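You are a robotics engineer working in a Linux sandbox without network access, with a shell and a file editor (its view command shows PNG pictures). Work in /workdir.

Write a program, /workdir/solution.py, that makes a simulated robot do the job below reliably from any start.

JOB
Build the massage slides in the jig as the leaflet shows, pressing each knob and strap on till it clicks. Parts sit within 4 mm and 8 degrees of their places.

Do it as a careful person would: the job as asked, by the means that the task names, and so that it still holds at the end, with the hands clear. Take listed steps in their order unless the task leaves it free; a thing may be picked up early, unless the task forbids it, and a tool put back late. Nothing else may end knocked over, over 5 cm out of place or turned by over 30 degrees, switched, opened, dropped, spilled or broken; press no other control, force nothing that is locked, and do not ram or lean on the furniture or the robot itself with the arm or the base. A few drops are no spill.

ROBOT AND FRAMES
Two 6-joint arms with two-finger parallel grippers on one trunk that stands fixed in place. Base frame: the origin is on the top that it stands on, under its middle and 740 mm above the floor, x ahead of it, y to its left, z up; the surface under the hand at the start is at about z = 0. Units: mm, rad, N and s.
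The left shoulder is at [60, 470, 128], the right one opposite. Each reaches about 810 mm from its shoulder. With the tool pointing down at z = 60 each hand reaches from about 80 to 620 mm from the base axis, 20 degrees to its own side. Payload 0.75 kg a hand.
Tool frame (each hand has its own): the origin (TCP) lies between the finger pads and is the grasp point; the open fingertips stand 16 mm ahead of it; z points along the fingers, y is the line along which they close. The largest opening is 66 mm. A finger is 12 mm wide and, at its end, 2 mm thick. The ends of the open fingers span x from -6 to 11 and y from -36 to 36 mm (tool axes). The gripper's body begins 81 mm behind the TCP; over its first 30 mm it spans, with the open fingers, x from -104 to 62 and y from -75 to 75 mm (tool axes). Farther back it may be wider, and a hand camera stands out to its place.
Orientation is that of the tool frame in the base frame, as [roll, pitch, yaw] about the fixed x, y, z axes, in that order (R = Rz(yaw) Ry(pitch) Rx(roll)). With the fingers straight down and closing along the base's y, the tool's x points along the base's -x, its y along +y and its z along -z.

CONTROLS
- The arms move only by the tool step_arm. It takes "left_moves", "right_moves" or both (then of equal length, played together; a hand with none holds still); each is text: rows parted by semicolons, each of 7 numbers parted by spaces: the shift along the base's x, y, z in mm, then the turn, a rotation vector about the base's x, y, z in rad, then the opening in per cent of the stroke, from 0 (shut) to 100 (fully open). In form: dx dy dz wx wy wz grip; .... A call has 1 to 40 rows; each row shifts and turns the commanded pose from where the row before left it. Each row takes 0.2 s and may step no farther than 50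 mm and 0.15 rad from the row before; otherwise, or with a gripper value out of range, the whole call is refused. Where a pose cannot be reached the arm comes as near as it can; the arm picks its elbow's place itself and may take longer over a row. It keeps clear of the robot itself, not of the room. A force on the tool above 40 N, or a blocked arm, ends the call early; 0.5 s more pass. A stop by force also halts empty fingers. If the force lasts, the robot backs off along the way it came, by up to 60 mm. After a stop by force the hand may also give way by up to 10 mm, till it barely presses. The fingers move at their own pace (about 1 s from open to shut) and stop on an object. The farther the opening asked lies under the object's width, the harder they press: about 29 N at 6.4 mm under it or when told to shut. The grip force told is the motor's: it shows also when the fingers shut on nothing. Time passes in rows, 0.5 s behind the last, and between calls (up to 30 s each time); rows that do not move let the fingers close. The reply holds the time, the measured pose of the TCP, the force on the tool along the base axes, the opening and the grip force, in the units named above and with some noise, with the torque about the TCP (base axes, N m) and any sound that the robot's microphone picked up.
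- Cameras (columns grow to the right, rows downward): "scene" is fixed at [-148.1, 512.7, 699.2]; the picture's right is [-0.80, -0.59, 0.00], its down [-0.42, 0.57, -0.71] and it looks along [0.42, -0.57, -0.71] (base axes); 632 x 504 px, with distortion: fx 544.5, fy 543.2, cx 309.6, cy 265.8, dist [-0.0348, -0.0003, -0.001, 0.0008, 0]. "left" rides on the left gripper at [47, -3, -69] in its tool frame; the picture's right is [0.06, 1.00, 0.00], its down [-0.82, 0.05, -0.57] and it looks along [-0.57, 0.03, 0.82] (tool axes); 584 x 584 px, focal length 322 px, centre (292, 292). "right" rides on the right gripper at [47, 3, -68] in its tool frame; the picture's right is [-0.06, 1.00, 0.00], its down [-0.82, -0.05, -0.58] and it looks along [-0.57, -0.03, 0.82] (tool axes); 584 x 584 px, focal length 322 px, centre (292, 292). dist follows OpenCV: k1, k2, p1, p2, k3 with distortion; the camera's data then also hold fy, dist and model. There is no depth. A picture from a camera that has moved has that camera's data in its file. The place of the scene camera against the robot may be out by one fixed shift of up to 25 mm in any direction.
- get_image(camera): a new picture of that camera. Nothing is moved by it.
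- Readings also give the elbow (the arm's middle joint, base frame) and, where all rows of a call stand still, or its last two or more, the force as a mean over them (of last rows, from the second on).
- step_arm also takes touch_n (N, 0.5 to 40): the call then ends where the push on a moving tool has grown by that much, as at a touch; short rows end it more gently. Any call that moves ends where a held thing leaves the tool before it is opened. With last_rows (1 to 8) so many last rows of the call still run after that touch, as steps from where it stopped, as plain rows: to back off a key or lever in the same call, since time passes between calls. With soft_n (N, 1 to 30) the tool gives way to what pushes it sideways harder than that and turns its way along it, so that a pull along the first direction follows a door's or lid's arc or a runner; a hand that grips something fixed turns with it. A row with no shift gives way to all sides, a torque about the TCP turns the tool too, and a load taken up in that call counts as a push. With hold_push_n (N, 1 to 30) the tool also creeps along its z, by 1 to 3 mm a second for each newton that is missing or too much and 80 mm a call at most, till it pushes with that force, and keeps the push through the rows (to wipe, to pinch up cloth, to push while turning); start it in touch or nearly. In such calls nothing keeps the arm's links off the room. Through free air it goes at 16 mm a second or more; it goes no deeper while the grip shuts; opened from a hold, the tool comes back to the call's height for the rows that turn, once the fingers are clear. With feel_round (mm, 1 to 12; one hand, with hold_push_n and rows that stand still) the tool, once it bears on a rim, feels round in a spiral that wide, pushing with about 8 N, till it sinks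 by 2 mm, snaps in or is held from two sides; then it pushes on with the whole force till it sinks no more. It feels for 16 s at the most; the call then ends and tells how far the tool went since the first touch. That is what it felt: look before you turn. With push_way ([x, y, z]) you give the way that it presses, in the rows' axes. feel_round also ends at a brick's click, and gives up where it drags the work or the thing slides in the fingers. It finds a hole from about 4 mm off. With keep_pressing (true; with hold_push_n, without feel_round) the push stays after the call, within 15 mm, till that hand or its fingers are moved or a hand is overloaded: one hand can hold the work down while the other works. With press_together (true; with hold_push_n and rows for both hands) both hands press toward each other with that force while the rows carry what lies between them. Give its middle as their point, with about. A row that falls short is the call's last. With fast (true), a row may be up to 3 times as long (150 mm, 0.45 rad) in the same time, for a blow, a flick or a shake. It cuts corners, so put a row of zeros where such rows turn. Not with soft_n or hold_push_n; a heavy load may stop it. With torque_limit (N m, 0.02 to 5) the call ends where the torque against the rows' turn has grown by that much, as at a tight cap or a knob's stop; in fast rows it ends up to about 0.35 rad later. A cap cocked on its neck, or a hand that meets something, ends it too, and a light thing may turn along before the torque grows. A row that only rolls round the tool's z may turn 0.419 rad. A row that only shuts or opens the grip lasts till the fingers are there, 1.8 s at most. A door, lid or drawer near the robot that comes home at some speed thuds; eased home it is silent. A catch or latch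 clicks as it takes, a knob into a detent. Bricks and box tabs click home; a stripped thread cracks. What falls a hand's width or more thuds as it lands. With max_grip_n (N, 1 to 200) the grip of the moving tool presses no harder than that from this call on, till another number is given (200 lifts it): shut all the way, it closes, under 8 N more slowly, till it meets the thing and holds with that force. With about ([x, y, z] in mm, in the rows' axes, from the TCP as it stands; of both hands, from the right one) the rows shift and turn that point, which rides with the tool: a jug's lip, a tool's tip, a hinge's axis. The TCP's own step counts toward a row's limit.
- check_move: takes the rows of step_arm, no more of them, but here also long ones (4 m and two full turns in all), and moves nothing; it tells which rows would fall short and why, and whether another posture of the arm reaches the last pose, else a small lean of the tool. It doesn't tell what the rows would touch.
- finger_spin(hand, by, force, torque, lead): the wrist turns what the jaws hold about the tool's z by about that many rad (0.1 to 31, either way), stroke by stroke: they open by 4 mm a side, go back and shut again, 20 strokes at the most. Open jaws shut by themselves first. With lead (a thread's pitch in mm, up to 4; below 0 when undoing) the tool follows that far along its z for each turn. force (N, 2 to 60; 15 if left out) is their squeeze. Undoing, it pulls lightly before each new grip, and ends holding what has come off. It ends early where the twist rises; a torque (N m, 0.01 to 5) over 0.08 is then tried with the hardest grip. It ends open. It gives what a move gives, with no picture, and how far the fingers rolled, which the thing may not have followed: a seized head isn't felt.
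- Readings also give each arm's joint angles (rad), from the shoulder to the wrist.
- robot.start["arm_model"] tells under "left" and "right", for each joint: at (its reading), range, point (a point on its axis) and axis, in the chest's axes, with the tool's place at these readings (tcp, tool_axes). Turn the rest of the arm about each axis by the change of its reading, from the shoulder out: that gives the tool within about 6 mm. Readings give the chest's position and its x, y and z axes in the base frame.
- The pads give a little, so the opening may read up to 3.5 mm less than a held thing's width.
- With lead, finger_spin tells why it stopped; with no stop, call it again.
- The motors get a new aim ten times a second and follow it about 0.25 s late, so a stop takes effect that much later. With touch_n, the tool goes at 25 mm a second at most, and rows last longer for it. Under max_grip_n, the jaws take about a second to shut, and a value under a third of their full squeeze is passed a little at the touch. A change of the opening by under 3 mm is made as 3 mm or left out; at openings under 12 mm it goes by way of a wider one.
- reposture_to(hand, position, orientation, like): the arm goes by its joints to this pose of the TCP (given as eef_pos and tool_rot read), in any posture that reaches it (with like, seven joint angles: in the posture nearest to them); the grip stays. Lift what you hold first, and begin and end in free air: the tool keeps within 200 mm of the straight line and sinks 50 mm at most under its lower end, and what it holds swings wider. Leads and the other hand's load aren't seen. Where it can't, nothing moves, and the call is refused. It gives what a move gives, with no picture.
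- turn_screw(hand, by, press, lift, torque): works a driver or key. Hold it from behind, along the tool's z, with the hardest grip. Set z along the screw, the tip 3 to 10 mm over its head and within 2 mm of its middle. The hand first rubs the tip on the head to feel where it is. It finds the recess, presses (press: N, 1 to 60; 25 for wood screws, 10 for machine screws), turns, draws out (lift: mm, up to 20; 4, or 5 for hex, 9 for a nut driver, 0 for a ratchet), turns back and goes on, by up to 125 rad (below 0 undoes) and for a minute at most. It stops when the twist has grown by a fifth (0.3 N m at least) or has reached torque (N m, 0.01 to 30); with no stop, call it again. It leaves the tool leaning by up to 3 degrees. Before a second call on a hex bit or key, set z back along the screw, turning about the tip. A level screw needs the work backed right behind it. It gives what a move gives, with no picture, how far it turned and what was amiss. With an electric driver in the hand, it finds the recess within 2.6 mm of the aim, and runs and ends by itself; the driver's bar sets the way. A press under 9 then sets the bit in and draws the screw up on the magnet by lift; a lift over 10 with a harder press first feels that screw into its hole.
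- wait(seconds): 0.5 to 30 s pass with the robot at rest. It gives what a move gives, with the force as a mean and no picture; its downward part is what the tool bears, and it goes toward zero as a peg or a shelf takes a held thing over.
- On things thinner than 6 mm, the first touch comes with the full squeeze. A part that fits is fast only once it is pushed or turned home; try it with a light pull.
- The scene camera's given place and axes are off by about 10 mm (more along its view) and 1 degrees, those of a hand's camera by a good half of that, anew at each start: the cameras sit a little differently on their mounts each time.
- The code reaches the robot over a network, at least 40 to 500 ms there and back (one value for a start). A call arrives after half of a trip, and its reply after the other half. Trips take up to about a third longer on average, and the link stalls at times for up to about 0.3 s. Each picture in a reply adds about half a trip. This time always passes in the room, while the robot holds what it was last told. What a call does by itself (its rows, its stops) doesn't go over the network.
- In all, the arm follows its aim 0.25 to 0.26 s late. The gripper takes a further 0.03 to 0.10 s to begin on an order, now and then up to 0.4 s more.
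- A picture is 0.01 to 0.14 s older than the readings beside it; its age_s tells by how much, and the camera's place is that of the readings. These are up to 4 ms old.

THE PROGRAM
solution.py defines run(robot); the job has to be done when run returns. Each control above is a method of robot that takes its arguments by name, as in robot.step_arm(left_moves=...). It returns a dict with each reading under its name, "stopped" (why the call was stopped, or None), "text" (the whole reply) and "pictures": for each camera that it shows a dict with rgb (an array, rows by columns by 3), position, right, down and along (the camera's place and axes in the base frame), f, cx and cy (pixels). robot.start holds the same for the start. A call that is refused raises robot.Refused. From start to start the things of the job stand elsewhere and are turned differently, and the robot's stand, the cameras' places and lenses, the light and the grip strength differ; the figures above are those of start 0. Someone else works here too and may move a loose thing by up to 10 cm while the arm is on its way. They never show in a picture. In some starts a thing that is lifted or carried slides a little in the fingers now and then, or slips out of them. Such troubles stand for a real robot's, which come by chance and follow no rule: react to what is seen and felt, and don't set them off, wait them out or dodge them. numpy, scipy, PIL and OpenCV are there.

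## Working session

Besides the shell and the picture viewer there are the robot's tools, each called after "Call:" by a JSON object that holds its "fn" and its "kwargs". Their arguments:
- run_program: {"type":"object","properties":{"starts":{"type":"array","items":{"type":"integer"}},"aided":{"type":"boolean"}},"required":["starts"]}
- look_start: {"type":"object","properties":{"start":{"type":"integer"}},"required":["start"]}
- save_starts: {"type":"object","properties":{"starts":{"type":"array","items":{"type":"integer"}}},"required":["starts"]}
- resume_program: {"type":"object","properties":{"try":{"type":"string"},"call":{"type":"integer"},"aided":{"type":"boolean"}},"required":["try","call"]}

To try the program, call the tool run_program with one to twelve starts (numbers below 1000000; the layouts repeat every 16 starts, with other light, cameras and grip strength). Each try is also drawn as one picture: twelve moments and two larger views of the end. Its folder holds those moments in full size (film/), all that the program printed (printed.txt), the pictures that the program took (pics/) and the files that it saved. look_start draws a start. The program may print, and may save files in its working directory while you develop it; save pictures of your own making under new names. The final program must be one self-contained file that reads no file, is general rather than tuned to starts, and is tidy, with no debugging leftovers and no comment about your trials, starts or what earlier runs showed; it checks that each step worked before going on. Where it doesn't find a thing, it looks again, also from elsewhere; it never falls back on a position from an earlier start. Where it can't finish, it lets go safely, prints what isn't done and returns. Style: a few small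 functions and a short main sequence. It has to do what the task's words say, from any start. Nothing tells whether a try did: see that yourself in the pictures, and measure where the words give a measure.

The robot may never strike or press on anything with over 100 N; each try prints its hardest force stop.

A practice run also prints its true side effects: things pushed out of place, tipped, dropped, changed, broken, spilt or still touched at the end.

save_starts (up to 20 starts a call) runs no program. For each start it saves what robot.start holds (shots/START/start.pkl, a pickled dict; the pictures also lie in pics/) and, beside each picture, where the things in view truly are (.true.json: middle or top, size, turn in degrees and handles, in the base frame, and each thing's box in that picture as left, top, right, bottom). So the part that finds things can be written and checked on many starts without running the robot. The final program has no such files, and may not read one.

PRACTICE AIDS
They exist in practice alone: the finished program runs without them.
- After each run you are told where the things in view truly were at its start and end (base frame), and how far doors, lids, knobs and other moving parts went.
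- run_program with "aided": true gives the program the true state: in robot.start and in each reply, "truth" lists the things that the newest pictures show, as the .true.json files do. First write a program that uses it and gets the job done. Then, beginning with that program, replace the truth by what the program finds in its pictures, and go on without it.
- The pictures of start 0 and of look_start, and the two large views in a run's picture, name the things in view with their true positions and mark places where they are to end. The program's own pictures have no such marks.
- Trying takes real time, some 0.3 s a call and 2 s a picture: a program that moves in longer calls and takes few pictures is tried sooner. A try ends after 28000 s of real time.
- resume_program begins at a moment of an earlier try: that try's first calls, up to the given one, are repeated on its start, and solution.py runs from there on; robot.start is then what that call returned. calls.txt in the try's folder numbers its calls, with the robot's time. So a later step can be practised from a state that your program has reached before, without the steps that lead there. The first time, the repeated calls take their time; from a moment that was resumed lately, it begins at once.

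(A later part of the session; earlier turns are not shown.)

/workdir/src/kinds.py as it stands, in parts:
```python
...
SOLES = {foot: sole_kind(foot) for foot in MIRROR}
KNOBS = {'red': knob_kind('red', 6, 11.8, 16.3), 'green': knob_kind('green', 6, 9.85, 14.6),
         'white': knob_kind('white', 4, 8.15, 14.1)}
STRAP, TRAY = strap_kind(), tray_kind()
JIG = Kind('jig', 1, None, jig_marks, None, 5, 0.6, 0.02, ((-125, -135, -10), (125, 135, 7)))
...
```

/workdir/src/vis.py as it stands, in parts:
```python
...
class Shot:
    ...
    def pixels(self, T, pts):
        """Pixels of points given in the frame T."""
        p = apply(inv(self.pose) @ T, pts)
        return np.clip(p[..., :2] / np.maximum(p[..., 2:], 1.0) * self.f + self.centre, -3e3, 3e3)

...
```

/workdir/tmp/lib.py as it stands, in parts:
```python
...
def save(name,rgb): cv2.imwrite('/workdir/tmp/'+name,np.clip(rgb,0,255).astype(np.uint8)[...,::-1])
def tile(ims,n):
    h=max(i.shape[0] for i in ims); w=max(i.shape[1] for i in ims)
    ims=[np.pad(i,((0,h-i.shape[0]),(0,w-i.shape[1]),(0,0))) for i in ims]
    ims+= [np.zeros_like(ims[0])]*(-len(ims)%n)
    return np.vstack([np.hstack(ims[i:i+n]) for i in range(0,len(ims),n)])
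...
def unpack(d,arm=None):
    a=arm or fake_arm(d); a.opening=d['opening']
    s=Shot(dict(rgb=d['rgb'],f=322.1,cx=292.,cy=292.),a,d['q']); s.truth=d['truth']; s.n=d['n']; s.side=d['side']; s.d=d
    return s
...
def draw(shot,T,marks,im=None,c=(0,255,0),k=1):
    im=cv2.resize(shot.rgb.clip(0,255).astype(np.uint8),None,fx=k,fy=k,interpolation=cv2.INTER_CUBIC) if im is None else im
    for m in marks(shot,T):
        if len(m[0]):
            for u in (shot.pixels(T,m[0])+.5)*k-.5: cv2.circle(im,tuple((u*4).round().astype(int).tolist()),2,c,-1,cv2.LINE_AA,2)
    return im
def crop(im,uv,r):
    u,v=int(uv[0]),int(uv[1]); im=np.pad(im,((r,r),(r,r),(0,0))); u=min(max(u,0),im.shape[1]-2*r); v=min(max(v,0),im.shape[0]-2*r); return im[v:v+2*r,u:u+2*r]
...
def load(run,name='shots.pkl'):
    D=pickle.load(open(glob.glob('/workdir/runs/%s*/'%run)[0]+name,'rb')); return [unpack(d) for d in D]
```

```bash
cd /workdir; L=runs/015_start9/log.txt; wc -l $L; sed -n 1,100p $L | cut -c1-220; grep -c DONE $L; grep -n "TROUBLE\|felt" $L | cut -c1-200
```

```text
479 runs/015_start9/log.txt
[33 44s]   calibration 12 0.89 0.31
[33 48s]   found right sole [ 272.18 -388.16    8.89] 0.74 312 truth (array([-0.18, -1.84,  6.11]), 0)
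[33 52s]   found left sole [351.09 447.85  11.42] 0.79 410 truth (array([-1.09,  2.15,  3.58]), 0)
[47 73s]   calibration 17 2.58 0.58
[47 73s] calibrated right jig 5 8 [323.32  -1.94] [ 0.06 -0.36  0.08 -1.23 -0.41 -0.36] [-0.85  0.5   0.26] [ 0.08 -0.07 -0.03]
[57 87s]   calibration 18 2.43 0.58
[57 87s] calibrated right right sole 3 9 [323.14  -1.85] [ 0.08 -0.45 -0.02 -1.23 -0.35 -0.34] [-0.78  0.48 -0.11] [ 0.07 -0.06 -0.02]
[71 107s]   calibration 22 2.35 0.62
[71 107s] calibrated left jig 5 9 [322.45  -1.31] [-0.2  -0.12 -0.49  0.01 -0.35 -1.15] [-0.01 -0.61  0.59] [ 0.23  0.08 -0.08]
[80 119s]   calibration 25 2.33 0.64
[80 119s] calibrated left left sole 3 12 [322.04  -0.96] [-0.19  0.21 -0.15  0.03 -0.47 -1.12] [-0.32 -0.73  1.7 ] [ 0.28  0.16 -0.08]
[80 126s]   found right sole [ 272.54 -391.51   10.38] 0.99 487 truth (array([-0.54,  1.51,  4.62]), 0)
[80 132s]   found left sole [351.67 447.55  11.27] 1.0 514 truth (array([-1.67,  2.45,  3.73]), 0)
[80 133s]   found tray [ 326.14 -210.16    2.54] 1.0 65 truth None
[80 133s]   found tray [218.62 207.25   2.32] 0.97 63 truth None
[80 166s]   found strap [485.62 272.46  22.98] 0.99 250 truth (array([-3.62, -6.46,  3.02]), 90)
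[80 166s]   found strap [ 590.74 -294.94   20.23] 1.0 211 truth None
[80 166s]   hunt ['red knob', 'green knob', 'white knob'] [ 326.14 -210.16    2.54]
[83 175s]   found red knob [ 308.34 -223.63   12.09] 1.0 74 truth (array([-2.34, -0.37, -0.09]), 0)
[83 175s]   found red knob [ 405.29 -181.17   12.24] 0.96 75 truth None
[83 175s]   found red knob [ 356.3  -226.11   12.23] 0.92 68 truth (array([-2.3 ,  0.11, -0.23]), 0)
[83 175s]   found green knob [ 358.16 -178.4    11.29] 0.99 72 truth (array([-50.16,   2.4 ,  -0.29]), 0)
[83 175s]   found green knob [ 310.57 -176.31   11.5 ] 0.83 60 truth (array([-2.57,  0.31, -0.5 ]), 0)
[83 175s]   found green knob [ 262.9  -173.77   11.39] 0.78 56 truth (array([-1.9 ,  0.77, -0.39]), 0)
[83 176s]   found white knob [ 260.43 -221.53   11.5 ] 1.0 52 truth (array([-2.43,  0.53, -0.5 ]), 0)
[83 176s]   found white knob [ 403.15 -228.67   11.8 ] 0.95 53 truth None
[83 176s]   hunt ['red knob', 'green knob', 'white knob'] [218.62 207.25   2.32]
[86 181s]   found red knob [247.86 173.21  10.44] 0.96 75 truth (array([-1.86,  1.79,  1.56]), 0)
[86 181s]   found red knob [299.29 217.47  10.52] 0.94 73 truth (array([-1.29,  1.53,  1.48]), 0)
[86 181s]   found red knob [152.3  180.8   10.95] 0.66 49 truth (array([-2.3 ,  1.2 ,  1.05]), 0)
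[86 181s]   found green knob [295.5  169.66  10.16] 1.0 70 truth (array([-1.5 ,  1.34,  0.84]), 0)
[86 181s]   found green knob [203.69 224.55  10.08] 0.89 64 truth (array([-1.69,  1.45,  0.92]), 0)
[86 181s]   found green knob [200.   176.9   10.22] 0.85 61 truth (array([-2.  ,  1.1 ,  0.78]), 0)
[86 181s]   found white knob [251.38 221.17  10.53] 0.95 53 truth (array([-1.38,  1.83,  0.47]), 0)
[86 181s]   found white knob [155.83 228.28  10.23] 0.96 50 truth (array([-1.83,  1.72,  0.77]), 0)
[86 181s]   plan right sole 0 cost 0.5 0.23 grip (np.int64(1), np.int64(0)) to 1 [321.96 -56.36  32.  ] -90.08
[91 188s]   lying right sole 0.93 456 [ 1.09  0.59  0.05  0.   -0.   -0.  ] truth (array([-0.5 ,  0.24,  4.57]), 0)
[96 190s]   gripped 44.7 [-2.5  0.1  6.1] [ 0.17  0.32  1.15 -0.   -0.   -0.  ]
[98 191s]   held 0.81 376 [ 0.05  3.62 -1.88  0.   -0.    0.01] [-43.12   0.4    5.38] open 44.7
[101 198s]   held 0.81 377 [-0.01  0.13 -0.14 -0.   -0.    0.  ] [-43.25   0.41   5.53] open 44.7
[101 198s]   base 0.66 40 [-0.28  1.08  0.26  0.   -0.    0.  ]
[104 201s]   held 0.82 382 [-0.01 -0.04  0.   -0.   -0.    0.  ] [-43.21   0.43   5.52] open 44.7
[104 201s]   base 0.68 28 [-0.49 -0.33 -0.94 -0.    0.    0.  ]
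[105 201s]    down 10 [-0.8   0.66 10.89] [-0.6  0.8  1.9]
[106 202s]    down 7.5 [-0.14 -0.48  6.99] [-0.1  1.2  1.1]
[107 203s]    down 4 [ 0.18 -1.11  4.18] [0.8 0.1 0.6]
[108 203s]    down 0 [ 0.55 -0.32  0.87] [0.4 0.6 2.1]
[109 204s]    down -3 [ 1.05  0.1  -0.49] [-0.6 -2.5  4.7]
[112 206s]   lying right sole 0.94 457 [-0.61 -0.81 -0.55 -0.   -0.    0.  ] truth (array([-3.18,  0.02,  4.33]), 0)
[112 206s]   seated 0.82 160 [-0.81 -0.96 -0.9   0.   -0.    0.  ]
[112 206s]   plan left sole 0 cost 0.54 0.21 grip (np.int64(0), np.int64(0)) to 1 [322.64  55.16  31.42] -89.79
[119 214s]   lying left sole 0.94 462 [ 0.94  0.68 -0.37 -0.01  0.    0.  ] truth (array([-1.61,  1.37,  4.09]), 0)
[123 216s]   gripped 44.7 [4.  0.4 4.4] [-0.74  0.47  0.83 -0.    0.   -0.01]
[125 218s]   held 0.79 370 [-0.28  2.93 -2.08 -0.   -0.   -0.01] [-42.17  -0.67   5.53] open 44.7
[128 224s]   held 0.18 86 [ 0.51  4.43 -2.01  0.01  0.02 -0.01] [-46.59  -1.24   7.55] open 45.0
[128 224s] TROUBLE the left sole does not sit well in the fingers
[132 231s]    down 15 [ 0.11 -0.01 16.19] [1.  0.7 3. ]
[133 232s]    down 8 [-0.59  0.15  9.01] [ 2.  -0.9  4. ]
[134 233s]    down 3 [-0.4  -0.13  3.5 ] [ 1.9 -1.2  3.2]
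[135 233s]    down 0 [-0.4   0.44  0.56] [ 0.5 -1.7  9.1]
[138 235s]   plan left sole 0 cost 0.54 0.21 grip (np.int64(0), np.int64(0)) to 1 [322.64  55.16  31.42] -89.79
[140 236s]   lying left sole 0.94 463 [-0.57 -1.23 -0.99 -0.01  0.01  0.  ] truth (array([-2.05,  1.21,  4.16]), 0)
[143 238s]   gripped 44.7 [-3.3  0.3  2.6] [-0.28 -0.37  0.65 -0.   -0.   -0.  ]
[145 240s]   held 0.81 380 [ 0.5   2.41 -1.03  0.   -0.   -0.  ] [-42.3   -0.39   5.07] open 44.7
[147 245s]   held 0.84 397 [ 0.01  0.02 -0.09 -0.    0.   -0.  ] [-42.31  -0.4    5.16] open 44.7
[147 245s]   base 1.0 24 [ 0.83 -0.29  0.46  0.   -0.   -0.  ]
[149 247s]   held 0.82 388 [ 0.01 -0.04  0.01 -0.    0.   -0.  ] [-42.28  -0.41   5.15] open 44.7
[149 247s]   base 1.0 27 [ 0.71 -0.17 -0.13  0.01 -0.   -0.  ]
[150 248s]    down 10 [ 2.63  0.23 10.03] [ 1.1 -1.8  1.9]
[151 248s]    down 7.5 [ 0.33 -0.25  6.8 ] [ 1.3 -1.2  0.4]
[152 249s]    down 4 [-0.17  0.63  4.45] [ 1.1 -2.2  2.2]
[153 250s]    down 0 [-0.36  0.32  2.15] [ 1.7 -0.3  1.8]
[154 250s]    down -3 [ 0.66 -0.28  0.9 ] [ 0.8 -1.2  8.4]
[157 252s]   lying left sole 0.92 455 [ 0.64 -1.68  1.17 -0.02 -0.   -0.  ] truth (array([-2.65,  1.17,  4.64]), 1)
[157 252s]   seated 0.94 122 [ 0.63 -1.54  1.1  -0.02  0.    0.  ]
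[157 252s]   plan red knob 0 cost 0.01 0.04 grip (np.int64(1), np.int64(0)) to 1 [227.74 -55.53  31.18] -89.7
[163 259s]   lying red knob 0.77 57 [-0.24  0.09 -0.26 -0.   -0.    0.  ] truth (array([-2.09, -0.45,  0.18]), 0)
[167 262s]   gripped 22.8 [-4.7 -3.3  0.7] [ 0.05 -0.1   1.17  0.    0.01  0.  ]
[169 263s]   held 1.0 44 [ 0.07 -0.54 -1.05 -0.    0.   -0.  ] [ 2.33  0.01 19.01] open 22.8
[171 266s]   held 0.93 41 [ 1.21  0.8  -1.94  0.   -0.    0.  ] [ 0.91 -0.27 20.95] open 22.8
[171 266s]   base 1.0 96 [-1.05 -1.13 -0.06 -0.   -0.    0.  ]
[174 267s]   held 0.98 42 [-1.59 -1.06  2.56 -0.    0.    0.  ] [ 2.78  0.09 18.39] open 22.8
[174 267s]   base 1.0 75 [ 0.14  0.14 -0.37 -0.   -0.    0.  ]
[175 268s]    down 9.5 [ 0.32 -0.71 10.48] [-1.8 -3.5  1.1]
[176 268s]    down 7.5 [-0.81 -0.3   6.25] [-1.5 -2.3  0.5]
[177 269s]    down 4.5 [0.3  0.02 5.65] [-0.8 -0.8  2.1]
[178 270s]    down 2.33 [-0.29  0.13  4.85] [-1.2  1.4  5.4]
[179 270s]    down 0 [-0.25  0.02  1.04] [0.1 1.1 5.5]
[180 271s]    push [-0.3   0.01  0.86] [ 0.4  1.5 11.5]
[181 272s]    push [-0.3   0.01  0.76] [ 1.1  4.5 17.2]
[182 272s]    said: ['heard: snap']
[182 272s]    push [-0.75  0.02 -0.24] [ 0.1  3.  23. ]
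[184 274s]    said: ["right hand out of reach, approached as far as the arm can: row 1 (row 1: the arm can't take that pose from this posture; short by 0.0 mm and 0.052 rad)"]
[187 275s] DONE red knob 0
[187 275s]   plan red knob 0 cost 0.03 0.03 grip (np.int64(1), np.int64(0)) to 1 [363.62 -36.82  29.87] -89.58
[189 277s]   lying red knob 0.77 57 [-0.46  0.02 -0.84 -0.   -0.   -0.  ] truth (array([-1.83,  0.09,  0.61]), 0)
[196 280s]   gripped 22.8 [2.  2.2 0.5] [ 1.06  0.07 -0.03  0.    0.   -0.  ]
[198 281s]   held 1.0 44 [-0.09 -0.29 -1.24 -0.    0.   -0.  ] [ 1.72  0.02 20.16] open 22.8
[200 285s]   held 0.93 41 [ 0.61  0.78 -0.57 -0.   -0.   -0.  ] [ 0.74  0.14 20.73] open 22.8
[200 285s]   base 1.0 250 [ 1.01  0.52 -0.28  0.01 -0.   -0.  ]
16
56:[128 224s] TROUBLE the left sole does not sit well in the fingers
133:[239 317s]    felt [ 0.04 -1.78 -3.83] [6.1 8.3 6.7]
191:[331 394s]    felt [ 0.04  0.23 -0.94] [ 1.6 -2.   1.6]
212:[373 432s]    felt [ 1.6   1.95 -1.28] [-0.1  1.   1.6]
369:[641 623s]    felt [ 0.27  0.28 -0.28] [ 1.9 -2.5  0.5]
377:[666 650s] TROUBLE the strap does not sit well in the fingers
397:[709 691s] TROUBLE the fingers shut beside the strap
403:[721 700s] TROUBLE the fingers shut beside the strap
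```

View /workdir/runs/015_start9/film.png

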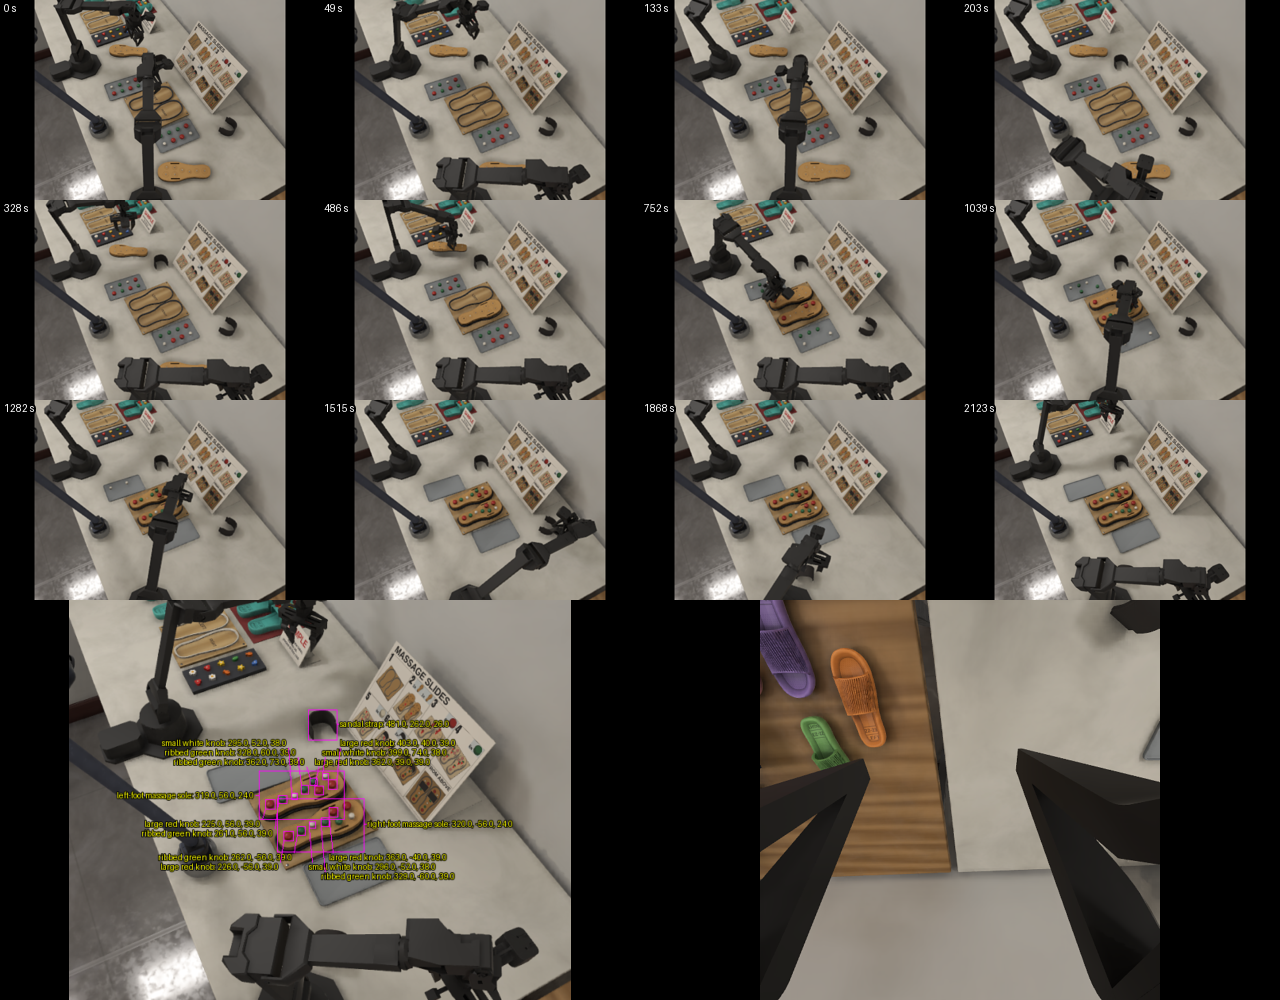

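```bash
cd /workdir; L=runs/015_start9/log.txt; sed -n '118,135p;180,192p;200,213p;358,415p' $L | cut -c1-200; grep -c "out of reach" $L; grep "held" $L | awk '{print $4,$5}' | tr '\n' ';'
```

```text
[226 304s]   held 0.98 43 [ 0.79  0.62 -1.49  0.   -0.    0.  ] [ 1.65 -0.16 21.92] open 22.8
[226 304s]   base 0.98 172 [ 0.47  0.67 -0.11  0.   -0.    0.  ]
[228 305s]   held 1.0 43 [ 0.36  0.28 -0.58  0.   -0.   -0.  ] [ 1.2  -0.21 22.51] open 22.8
[228 305s]   base 0.99 165 [-0.11  0.04  0.01 -0.    0.   -0.  ]
[229 306s]    down 9.5 [ 0.02 -0.04  9.38] [ 8.9 11.5  0.4]
[230 307s]    down 7.5 [-0.78 -0.08  5.57] [0.3 1.5 3. ]
[231 307s]    down 4.5 [-0.49  0.4   3.27] [1.4 2.9 2.5]
[232 308s]    down 2.33 [ 1.03 -0.25  2.95] [ 2.8  4.3 -3.5]
[233 308s]    down 0 [ 1.65 -0.36  3.47] [6.8 7.4 0. ]
[234 309s]    push [ 0.4  -0.44  0.76] [6.3 8.  1.1]
[235 310s]    push [ 0.21 -1.66 -1.52] [6.1 6.7 1.5]
[236 311s]    push [ 0.11 -1.76 -1.62] [6.  8.6 5. ]
[237 312s]    push [ 0.04 -1.72 -1.71] [1.5 0.8 5.2]
[238 313s]    push [-0.02 -1.78 -1.81] [-0.4 -1.   8.2]
[239 317s]    said: ['the right tool went since the first touch: [0.5, 0.2, -2.2]', 'heard: snap', 'stopped in row 5 (right hand): it sank and bears again, or is held from two sides; the commanded pos
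[239 317s]    felt [ 0.04 -1.78 -3.83] [6.1 8.3 6.7]
[244 320s] DONE red knob 2
[244 320s]   plan red knob 0 cost 0.62 0.03 grip (np.int64(0), np.int64(0)) to 1 [226.35  53.99  33.98] -90.08
[321 383s]    down 9.5 [-0.01 -0.04  9.57] [ 0.1 -1.5  2.1]
[322 383s]    down 7.5 [ 0.39  0.01 11.23] [  9.2 -11.9   0.2]
[323 384s]    down 4.5 [-0.47  0.78  1.36] [-4.6  6.7  1.6]
[324 385s]    down 2.33 [-0.7   0.25  1.47] [ 1.7 -0.7 -3. ]
[325 385s]    down 0 [-0.21  0.04  1.75] [ 5.6 -6.2 -0.2]
[326 386s]    push [-0.38  0.01  1.25] [ 1.3 -1.3 -0.5]
[327 387s]    push [-0.41  0.24  1.15] [-0.7  2.   1.7]
[328 388s]    push [-0.4   0.19  0.95] [ 6.3 -7.5 11.4]
[329 389s]    push [-0.4   0.29  1.05] [0.  1.4 8.7]
[330 389s]    push [-0.4   0.39  0.95] [-1.5  2.7 12.3]
[331 394s]    said: ['the left tool went since the first touch: [0.5, 0.0, -1.8]', 'heard: snap', 'stopped in row 5 (left hand): it sank and bears again, or is held from two sides; the commanded pose 
[331 394s]    felt [ 0.04  0.23 -0.94] [ 1.6 -2.   1.6]
[337 398s] DONE red knob 5
[362 415s]   base 0.97 146 [-0.12 -0.1  -0.1   0.    0.   -0.  ]
[363 416s]    down 9.5 [ 1.93  1.98 12.13] [ 4.3  8.7 -0.7]
[364 417s]    down 7.5 [-1.79 -0.8   6.35] [1.  2.4 3. ]
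[365 417s]    down 4.5 [-0.81 -0.01  3.74] [-2.2 -6.   1.7]
[366 418s]    down 2.33 [0.18 0.54 0.35] [0.9 0.8 3.5]
[367 419s]    down 0 [0.19 0.76 0.24] [ 0.   1.4 -2.5]
[368 420s]    push [0.07 0.92 0.04] [ 0.3 -0.1 -1.9]
[369 421s]    push [-0.1   0.8  -0.06] [3.  4.2 3.9]
[370 421s]    push [ 0.01  0.44 -0.05] [ 2.9  5.9 10. ]
[371 422s]    push [-0.12  0.21 -0.05] [ 3.1  7.9 12.1]
[372 423s]    push [-0.17  0.07 -0.15] [ 4.6  9.8 14.6]
[373 432s]    said: ['the right tool went since the first touch: [2.3, 2.2, -1.1]', 'heard: snap', 'stopped in row 5 (right hand): it sank and bears again, or is held from two sides; the commanded pos
[373 432s]    felt [ 1.6   1.95 -1.28] [-0.1  1.   1.6]
[377 435s] DONE green knob 0
[632 615s]   held 1.0 25 [-0.24  0.12  0.52  0.    0.    0.  ] [ 3.48 -0.13 17.18] open 15.0
[632 615s]   base 0.96 163 [ 0.44 -0.16  0.21  0.    0.    0.  ]
[634 616s]   held 1.0 25 [-0.12  0.07  0.32  0.    0.   -0.  ] [ 3.61 -0.16 16.86] open 15.0
[634 616s]   base 0.96 148 [-0.23  0.22 -0.07 -0.   -0.    0.  ]
[635 617s]    down 9.5 [-1.11 -0.64  8.33] [-1.6  2.2  2.4]
[636 617s]    down 7.5 [ 0.87 -0.49  9.03] [ 4.9 -6.6 -2.1]
[637 618s]    down 4.5 [ 1.94 -0.89  7.82] [ 7.5 -8.6  1. ]
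[638 618s]    down 2.33 [ 2.42 -1.18  7.42] [ 3.8 -4.5 15.6]
[639 619s]    down 0 [ 2.53 -1.42  7.42] [ 6.2 -6.2 15.8]
[640 620s]    push [ 2.33 -1.42  7.32] [ 2.1 -2.8 17.1]
[641 623s]    said: ['the left tool went since the first touch: [-1.8, 1.8, -7.6]', 'heard: snap', 'stopped in row 5 (left hand): it sank and bears again, or is held from two sides; the commanded pose
[641 623s]    felt [ 0.27  0.28 -0.28] [ 1.9 -2.5  0.5]
[645 625s] DONE white knob 3
[645 625s]   plan strap 0 cost inf inf grip (np.int64(0), np.int64(0)) to 1 [363.81 -56.83  29.6 ] -90.4
[645 629s]   plan strap 700 cost 1.76 6.41 grip (np.int64(1), np.int64(46)) to 531 [ 190.  -360.9   13. ] -30.0
[650 637s]   lying strap 1.0 170 [-3.42  3.02 -2.79  0.01 -0.01 -0.01] truth None
[659 641s]   gripped 3.6 [11.2  0.4  0.3] [-0.75  0.26  1.11  0.    0.    0.  ]
[661 642s]   held 0.98 49 [ 0.19  1.02  0.9  -0.   -0.01  0.  ] [  8.75 -37.21  24.74] open 3.6
[666 650s]   held 0.53 28 [-0.71  0.88 -1.71  0.03  0.02  0.01] [  6.89 -36.5   25.27] open 3.6
[666 650s] TROUBLE the strap does not sit well in the fingers
[671 659s]    down 15 [ 0.53  1.4  15.38] [1.6 0.7 1.5]
[672 659s]    down 8 [0.11 0.31 9.1 ] [2.9 0.3 5.1]
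[673 660s]    down 3 [0.47 0.52 8.49] [-3.7 -0.2  7.3]
[674 661s]    down 0 [-0.11  2.15  6.7 ] [0.4 0.4 8.7]
[677 663s]   plan strap 0 cost inf inf grip (np.int64(0), np.int64(0)) to 1 [363.81 -56.83  29.6 ] -90.4
[677 667s]   plan strap 700 cost 1.76 6.41 grip (np.int64(1), np.int64(46)) to 188 [ 190.  -360.9   13. ] -30.0
[680 670s]   lying strap 0.99 175 [ 0.76 -3.82 -4.37  0.01  0.03 -0.01] truth None
[687 673s]   gripped 3.6 [5.9 1.8 0.6] [-1.39  0.77 -0.43 -0.   -0.   -0.  ]
[689 674s]   held 1.0 53 [-1.06 -0.18 -0.26 -0.01  0.01 -0.  ] [  9.4  -36.94  25.47] open 3.6
[694 682s]   held 0.7 37 [-0.07  1.26  0.71  0.01  0.01  0.02] [  9.04 -36.87  24.07] open 3.6
[695 682s]    down 15 [ 1.41 -0.53 15.24] [-0.1  1.7  1.8]
[696 683s]    down 8 [ 0.88 -0.99  8.56] [0.9 2.4 2.9]
[697 684s]    down 3 [-0.22 -0.12  3.02] [1.2 0.6 3.3]
[698 684s]    down 0 [-0.23  0.17  0.41] [0.4 1.2 2.2]
[699 685s]    down -2 [-0.34  0.26 -0.59] [0.5 0.7 7.4]
[702 686s]   lying strap 0.92 164 [ 1.13 -0.33 -0.61  0.    0.   -0.  ] truth None
[702 686s]   plan strap 0 cost 0.25 0.14 grip (np.int64(1), np.int64(0)) to 1 [363.81 -56.83  29.6 ] -90.4
[706 690s]   lying strap 1.0 154 [ 1.64 -1.74  1.95 -0.01 -0.04 -0.  ] truth None
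[709 691s]   gripped 23.1 [0.3 0.5 6.4] [-0.16 -0.03 -0.47 -0.   -0.   -0.  ]
[709 691s] TROUBLE the fingers shut beside the strap
[712 694s]   hunt ['strap'] [ 190.16 -363.71    0.  ]
[714 696s]   found strap [ 190.56 -362.58   34.92] 0.99 193 truth None
[714 696s]   plan strap 0 cost 0.25 0.14 grip (np.int64(1), np.int64(0)) to 1 [363.81 -56.83  29.6 ] -90.4
[716 698s]   lying strap 1.0 154 [-0.9   0.58  0.19  0.01  0.03 -0.  ] truth None
[721 700s]   gripped 23.4 [1.  1.5 5.1] [ 0.02 -0.64  0.71  0.    0.    0.  ]
[721 700s] TROUBLE the fingers shut beside the strap
[724 703s]   hunt ['strap'] [ 190.28 -363.18    0.  ]
[726 705s]   hunt ['strap'] [ 190.28 -363.18    0.  ]
[728 707s]   hunt ['strap'] [ 250.  -420.9    0. ]
[730 709s]   hunt ['strap'] [ 100.  -420.9    0. ]
[732 711s]   hunt ['strap'] [ 250.  -240.9    0. ]
[734 714s]   hunt ['strap'] [ 100.  -240.9    0. ]
[736 716s]   hunt ['strap'] [ 400.  -420.9    0. ]
[738 719s]   hunt ['strap'] [ 400.  -240.9    0. ]
[740 721s]   hunt ['strap'] [ 250.  -600.9    0. ]
[743 725s]   hunt ['strap'] [ 100.  -600.9    0. ]
[745 727s]   hunt ['strap'] [250.  -60.9   0. ]
[748 734s]   hunt ['strap'] [100.  -60.9   0. ]
3
0.81 376;0.81 377;0.82 382;0.79 370;0.18 86;0.81 380;0.84 397;0.82 388;1.0 44;0.93 41;0.98 42;1.0 44;0.93 41;0.95 42;1.0 44;0.98 43;1.0 43;['the right;1.0 42;0.93 39;1.0 42;1.0 44;0.93 39;0.98 43;0.98 44;0.95 42;0.98 43;['the left;0.92 34;0.81 30;0.72 26;['the right;0.92 36;0.84 32;0.79 30;0.97 33;0.97 32;0.84 27;0.94 34;0.94 34;0.83 30;0.97 33;0.94 33;0.91 32;0.91 31;0.85 29;0.97 33;1.0 24;1.0 24;0.96 23;0.96 25;0.96 25;0.96 25;1.0 25;1.0 25;1.0 25;1.0 25;1.0 25;1.0 25;['the left;0.98 49;0.53 28;1.0 53;0.7 37;
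```

```bash
cd /workdir/tmp; cat >> lib.py <<'EOF'
KINDS={k.name:k for k in [*SOLES.values(),*KNOBS.values(),STRAP,JIG,TRAY]}
def kept(run,test=lambda d:True):
    f=open(glob.glob('/workdir/runs/%s*/'%run)[0]+'kept.pkl','rb'); out=[]
    while True:
        try: d=pickle.load(f)
        except Exception: return out
        if test(d):
            d['rgb']=cv2.imdecode(d['jpg'],1); s=unpack(d); s.kind=KINDS[d['kind']]; s.T=d['pose']; s.tag=d['tag']; s.masked=copy(s); s.masked.free=cv2.imdecode(d['free'],0); out.append(s)
EOF
cat > v.py <<'EOF'
from lib import *
ns=[int(a) for a in sys.argv[2:] if a.isdigit()]; tags=[a for a in sys.argv[2:] if not a.isdigit() and a[0]!='-']
S=kept(sys.argv[1],lambda d:d['n'] in ns and (d['tag'] in tags if tags else d['tag']!='base')); ims=[]
for s in S:
    im=draw(s,s.T,s.kind.marks) if '-p' not in sys.argv else s.rgb.clip(0,255).astype(np.uint8).copy()
    if '-z' in sys.argv: im=crop(draw(s,s.T,s.kind.marks,k=3),s.pixels(s.T,(0,0,5))*3,200)
    cv2.putText(im,'%d %s'%(s.n,s.tag),(5,20),0,0.7,(0,0,255),2); ims.append(im)
save('m.png',tile(ims,4 if '-z' in sys.argv else 3))
EOF
python3 v.py 015 125 128 661 666 702 706
```

```text
(no output)
```

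View /workdir/tmp/m.png

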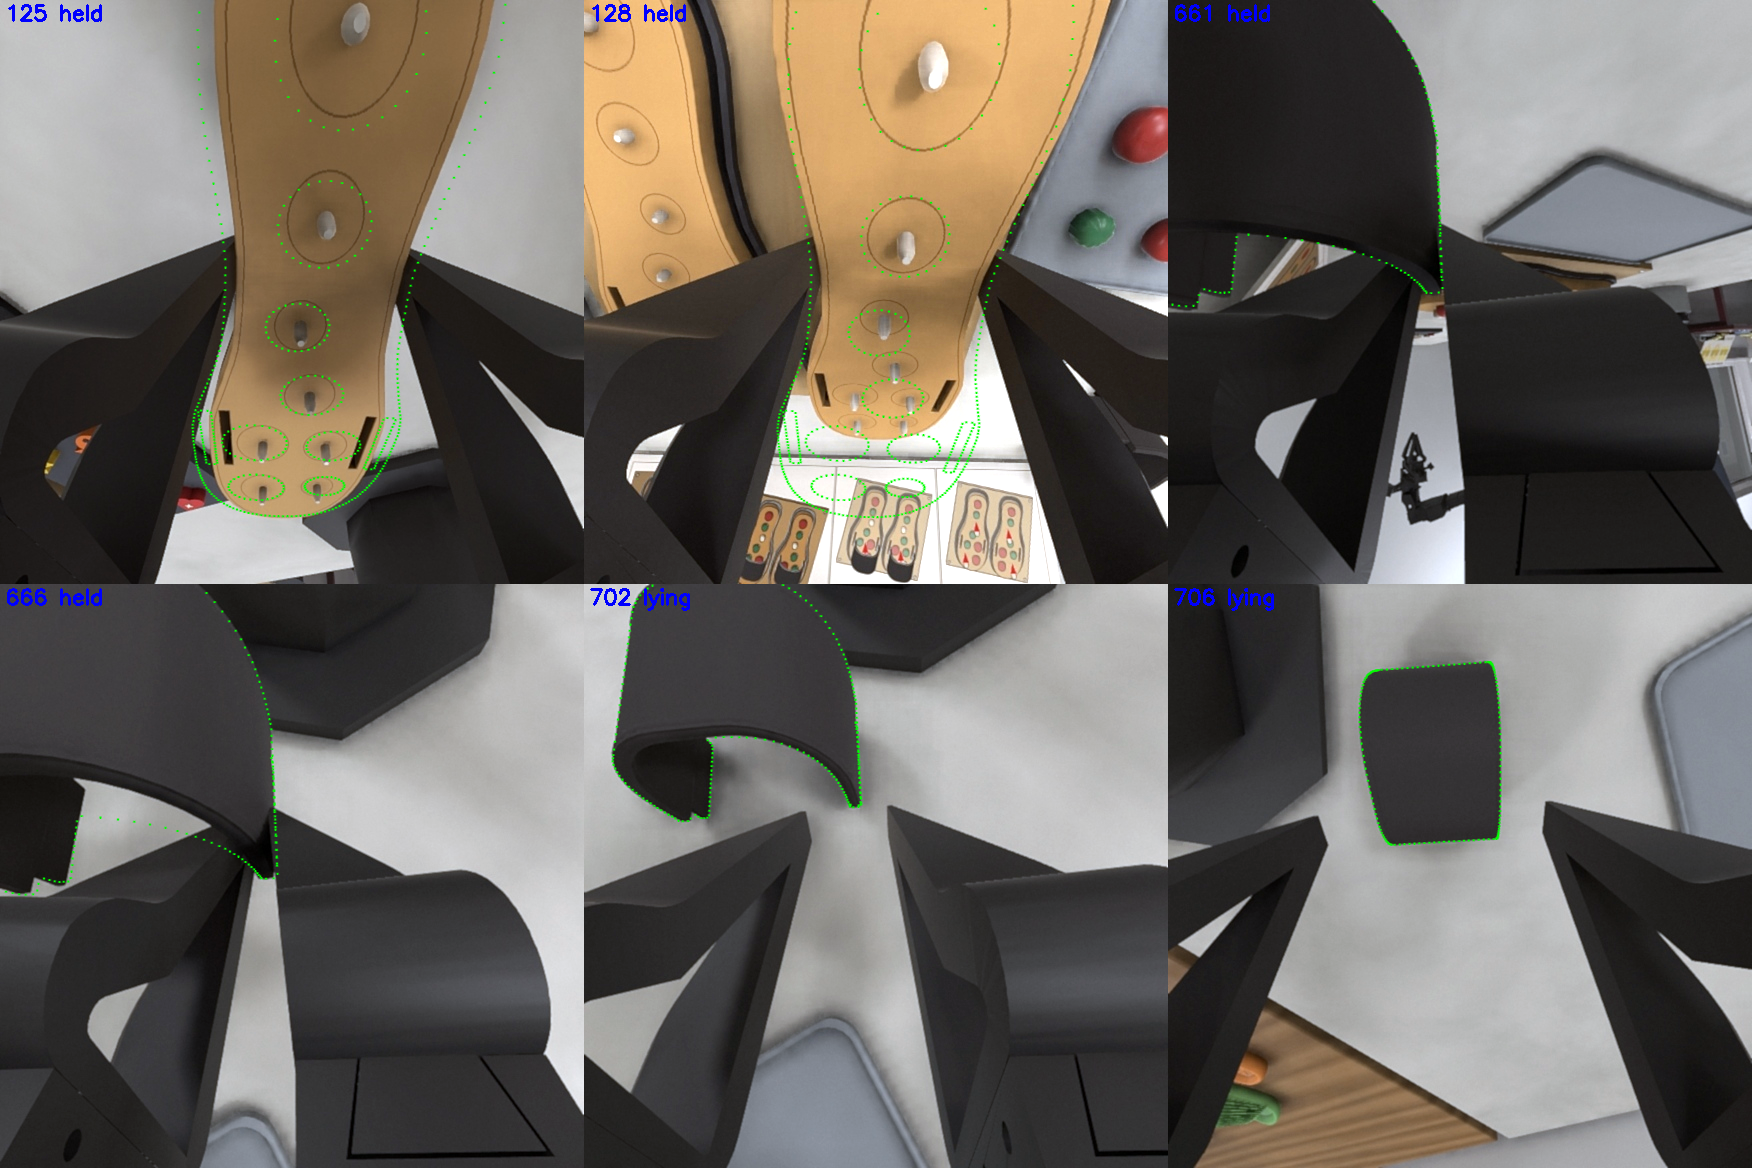

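```bash
cd /workdir/tmp; grep -n "held" ../runs/015_start9/log.txt | awk '{print $1}' | sed 's/.*\[//' | tr '\n' ' '; python3 v.py 015 169 171 174 223 226 228 356 359 362 629 632 634 -z
```

```text
98 101 104 125 128 145 147 149 169 171 174 198 200 202 223 226 228 239 256 258 262 284 286 289 313 317 320 331 354 358 362 373 387 390 395 415 418 421 447 451 453 474 477 480 499 503 509 532 535 538 562 564 568 595 599 607 629 632 634 641 661 666 689 694 
```

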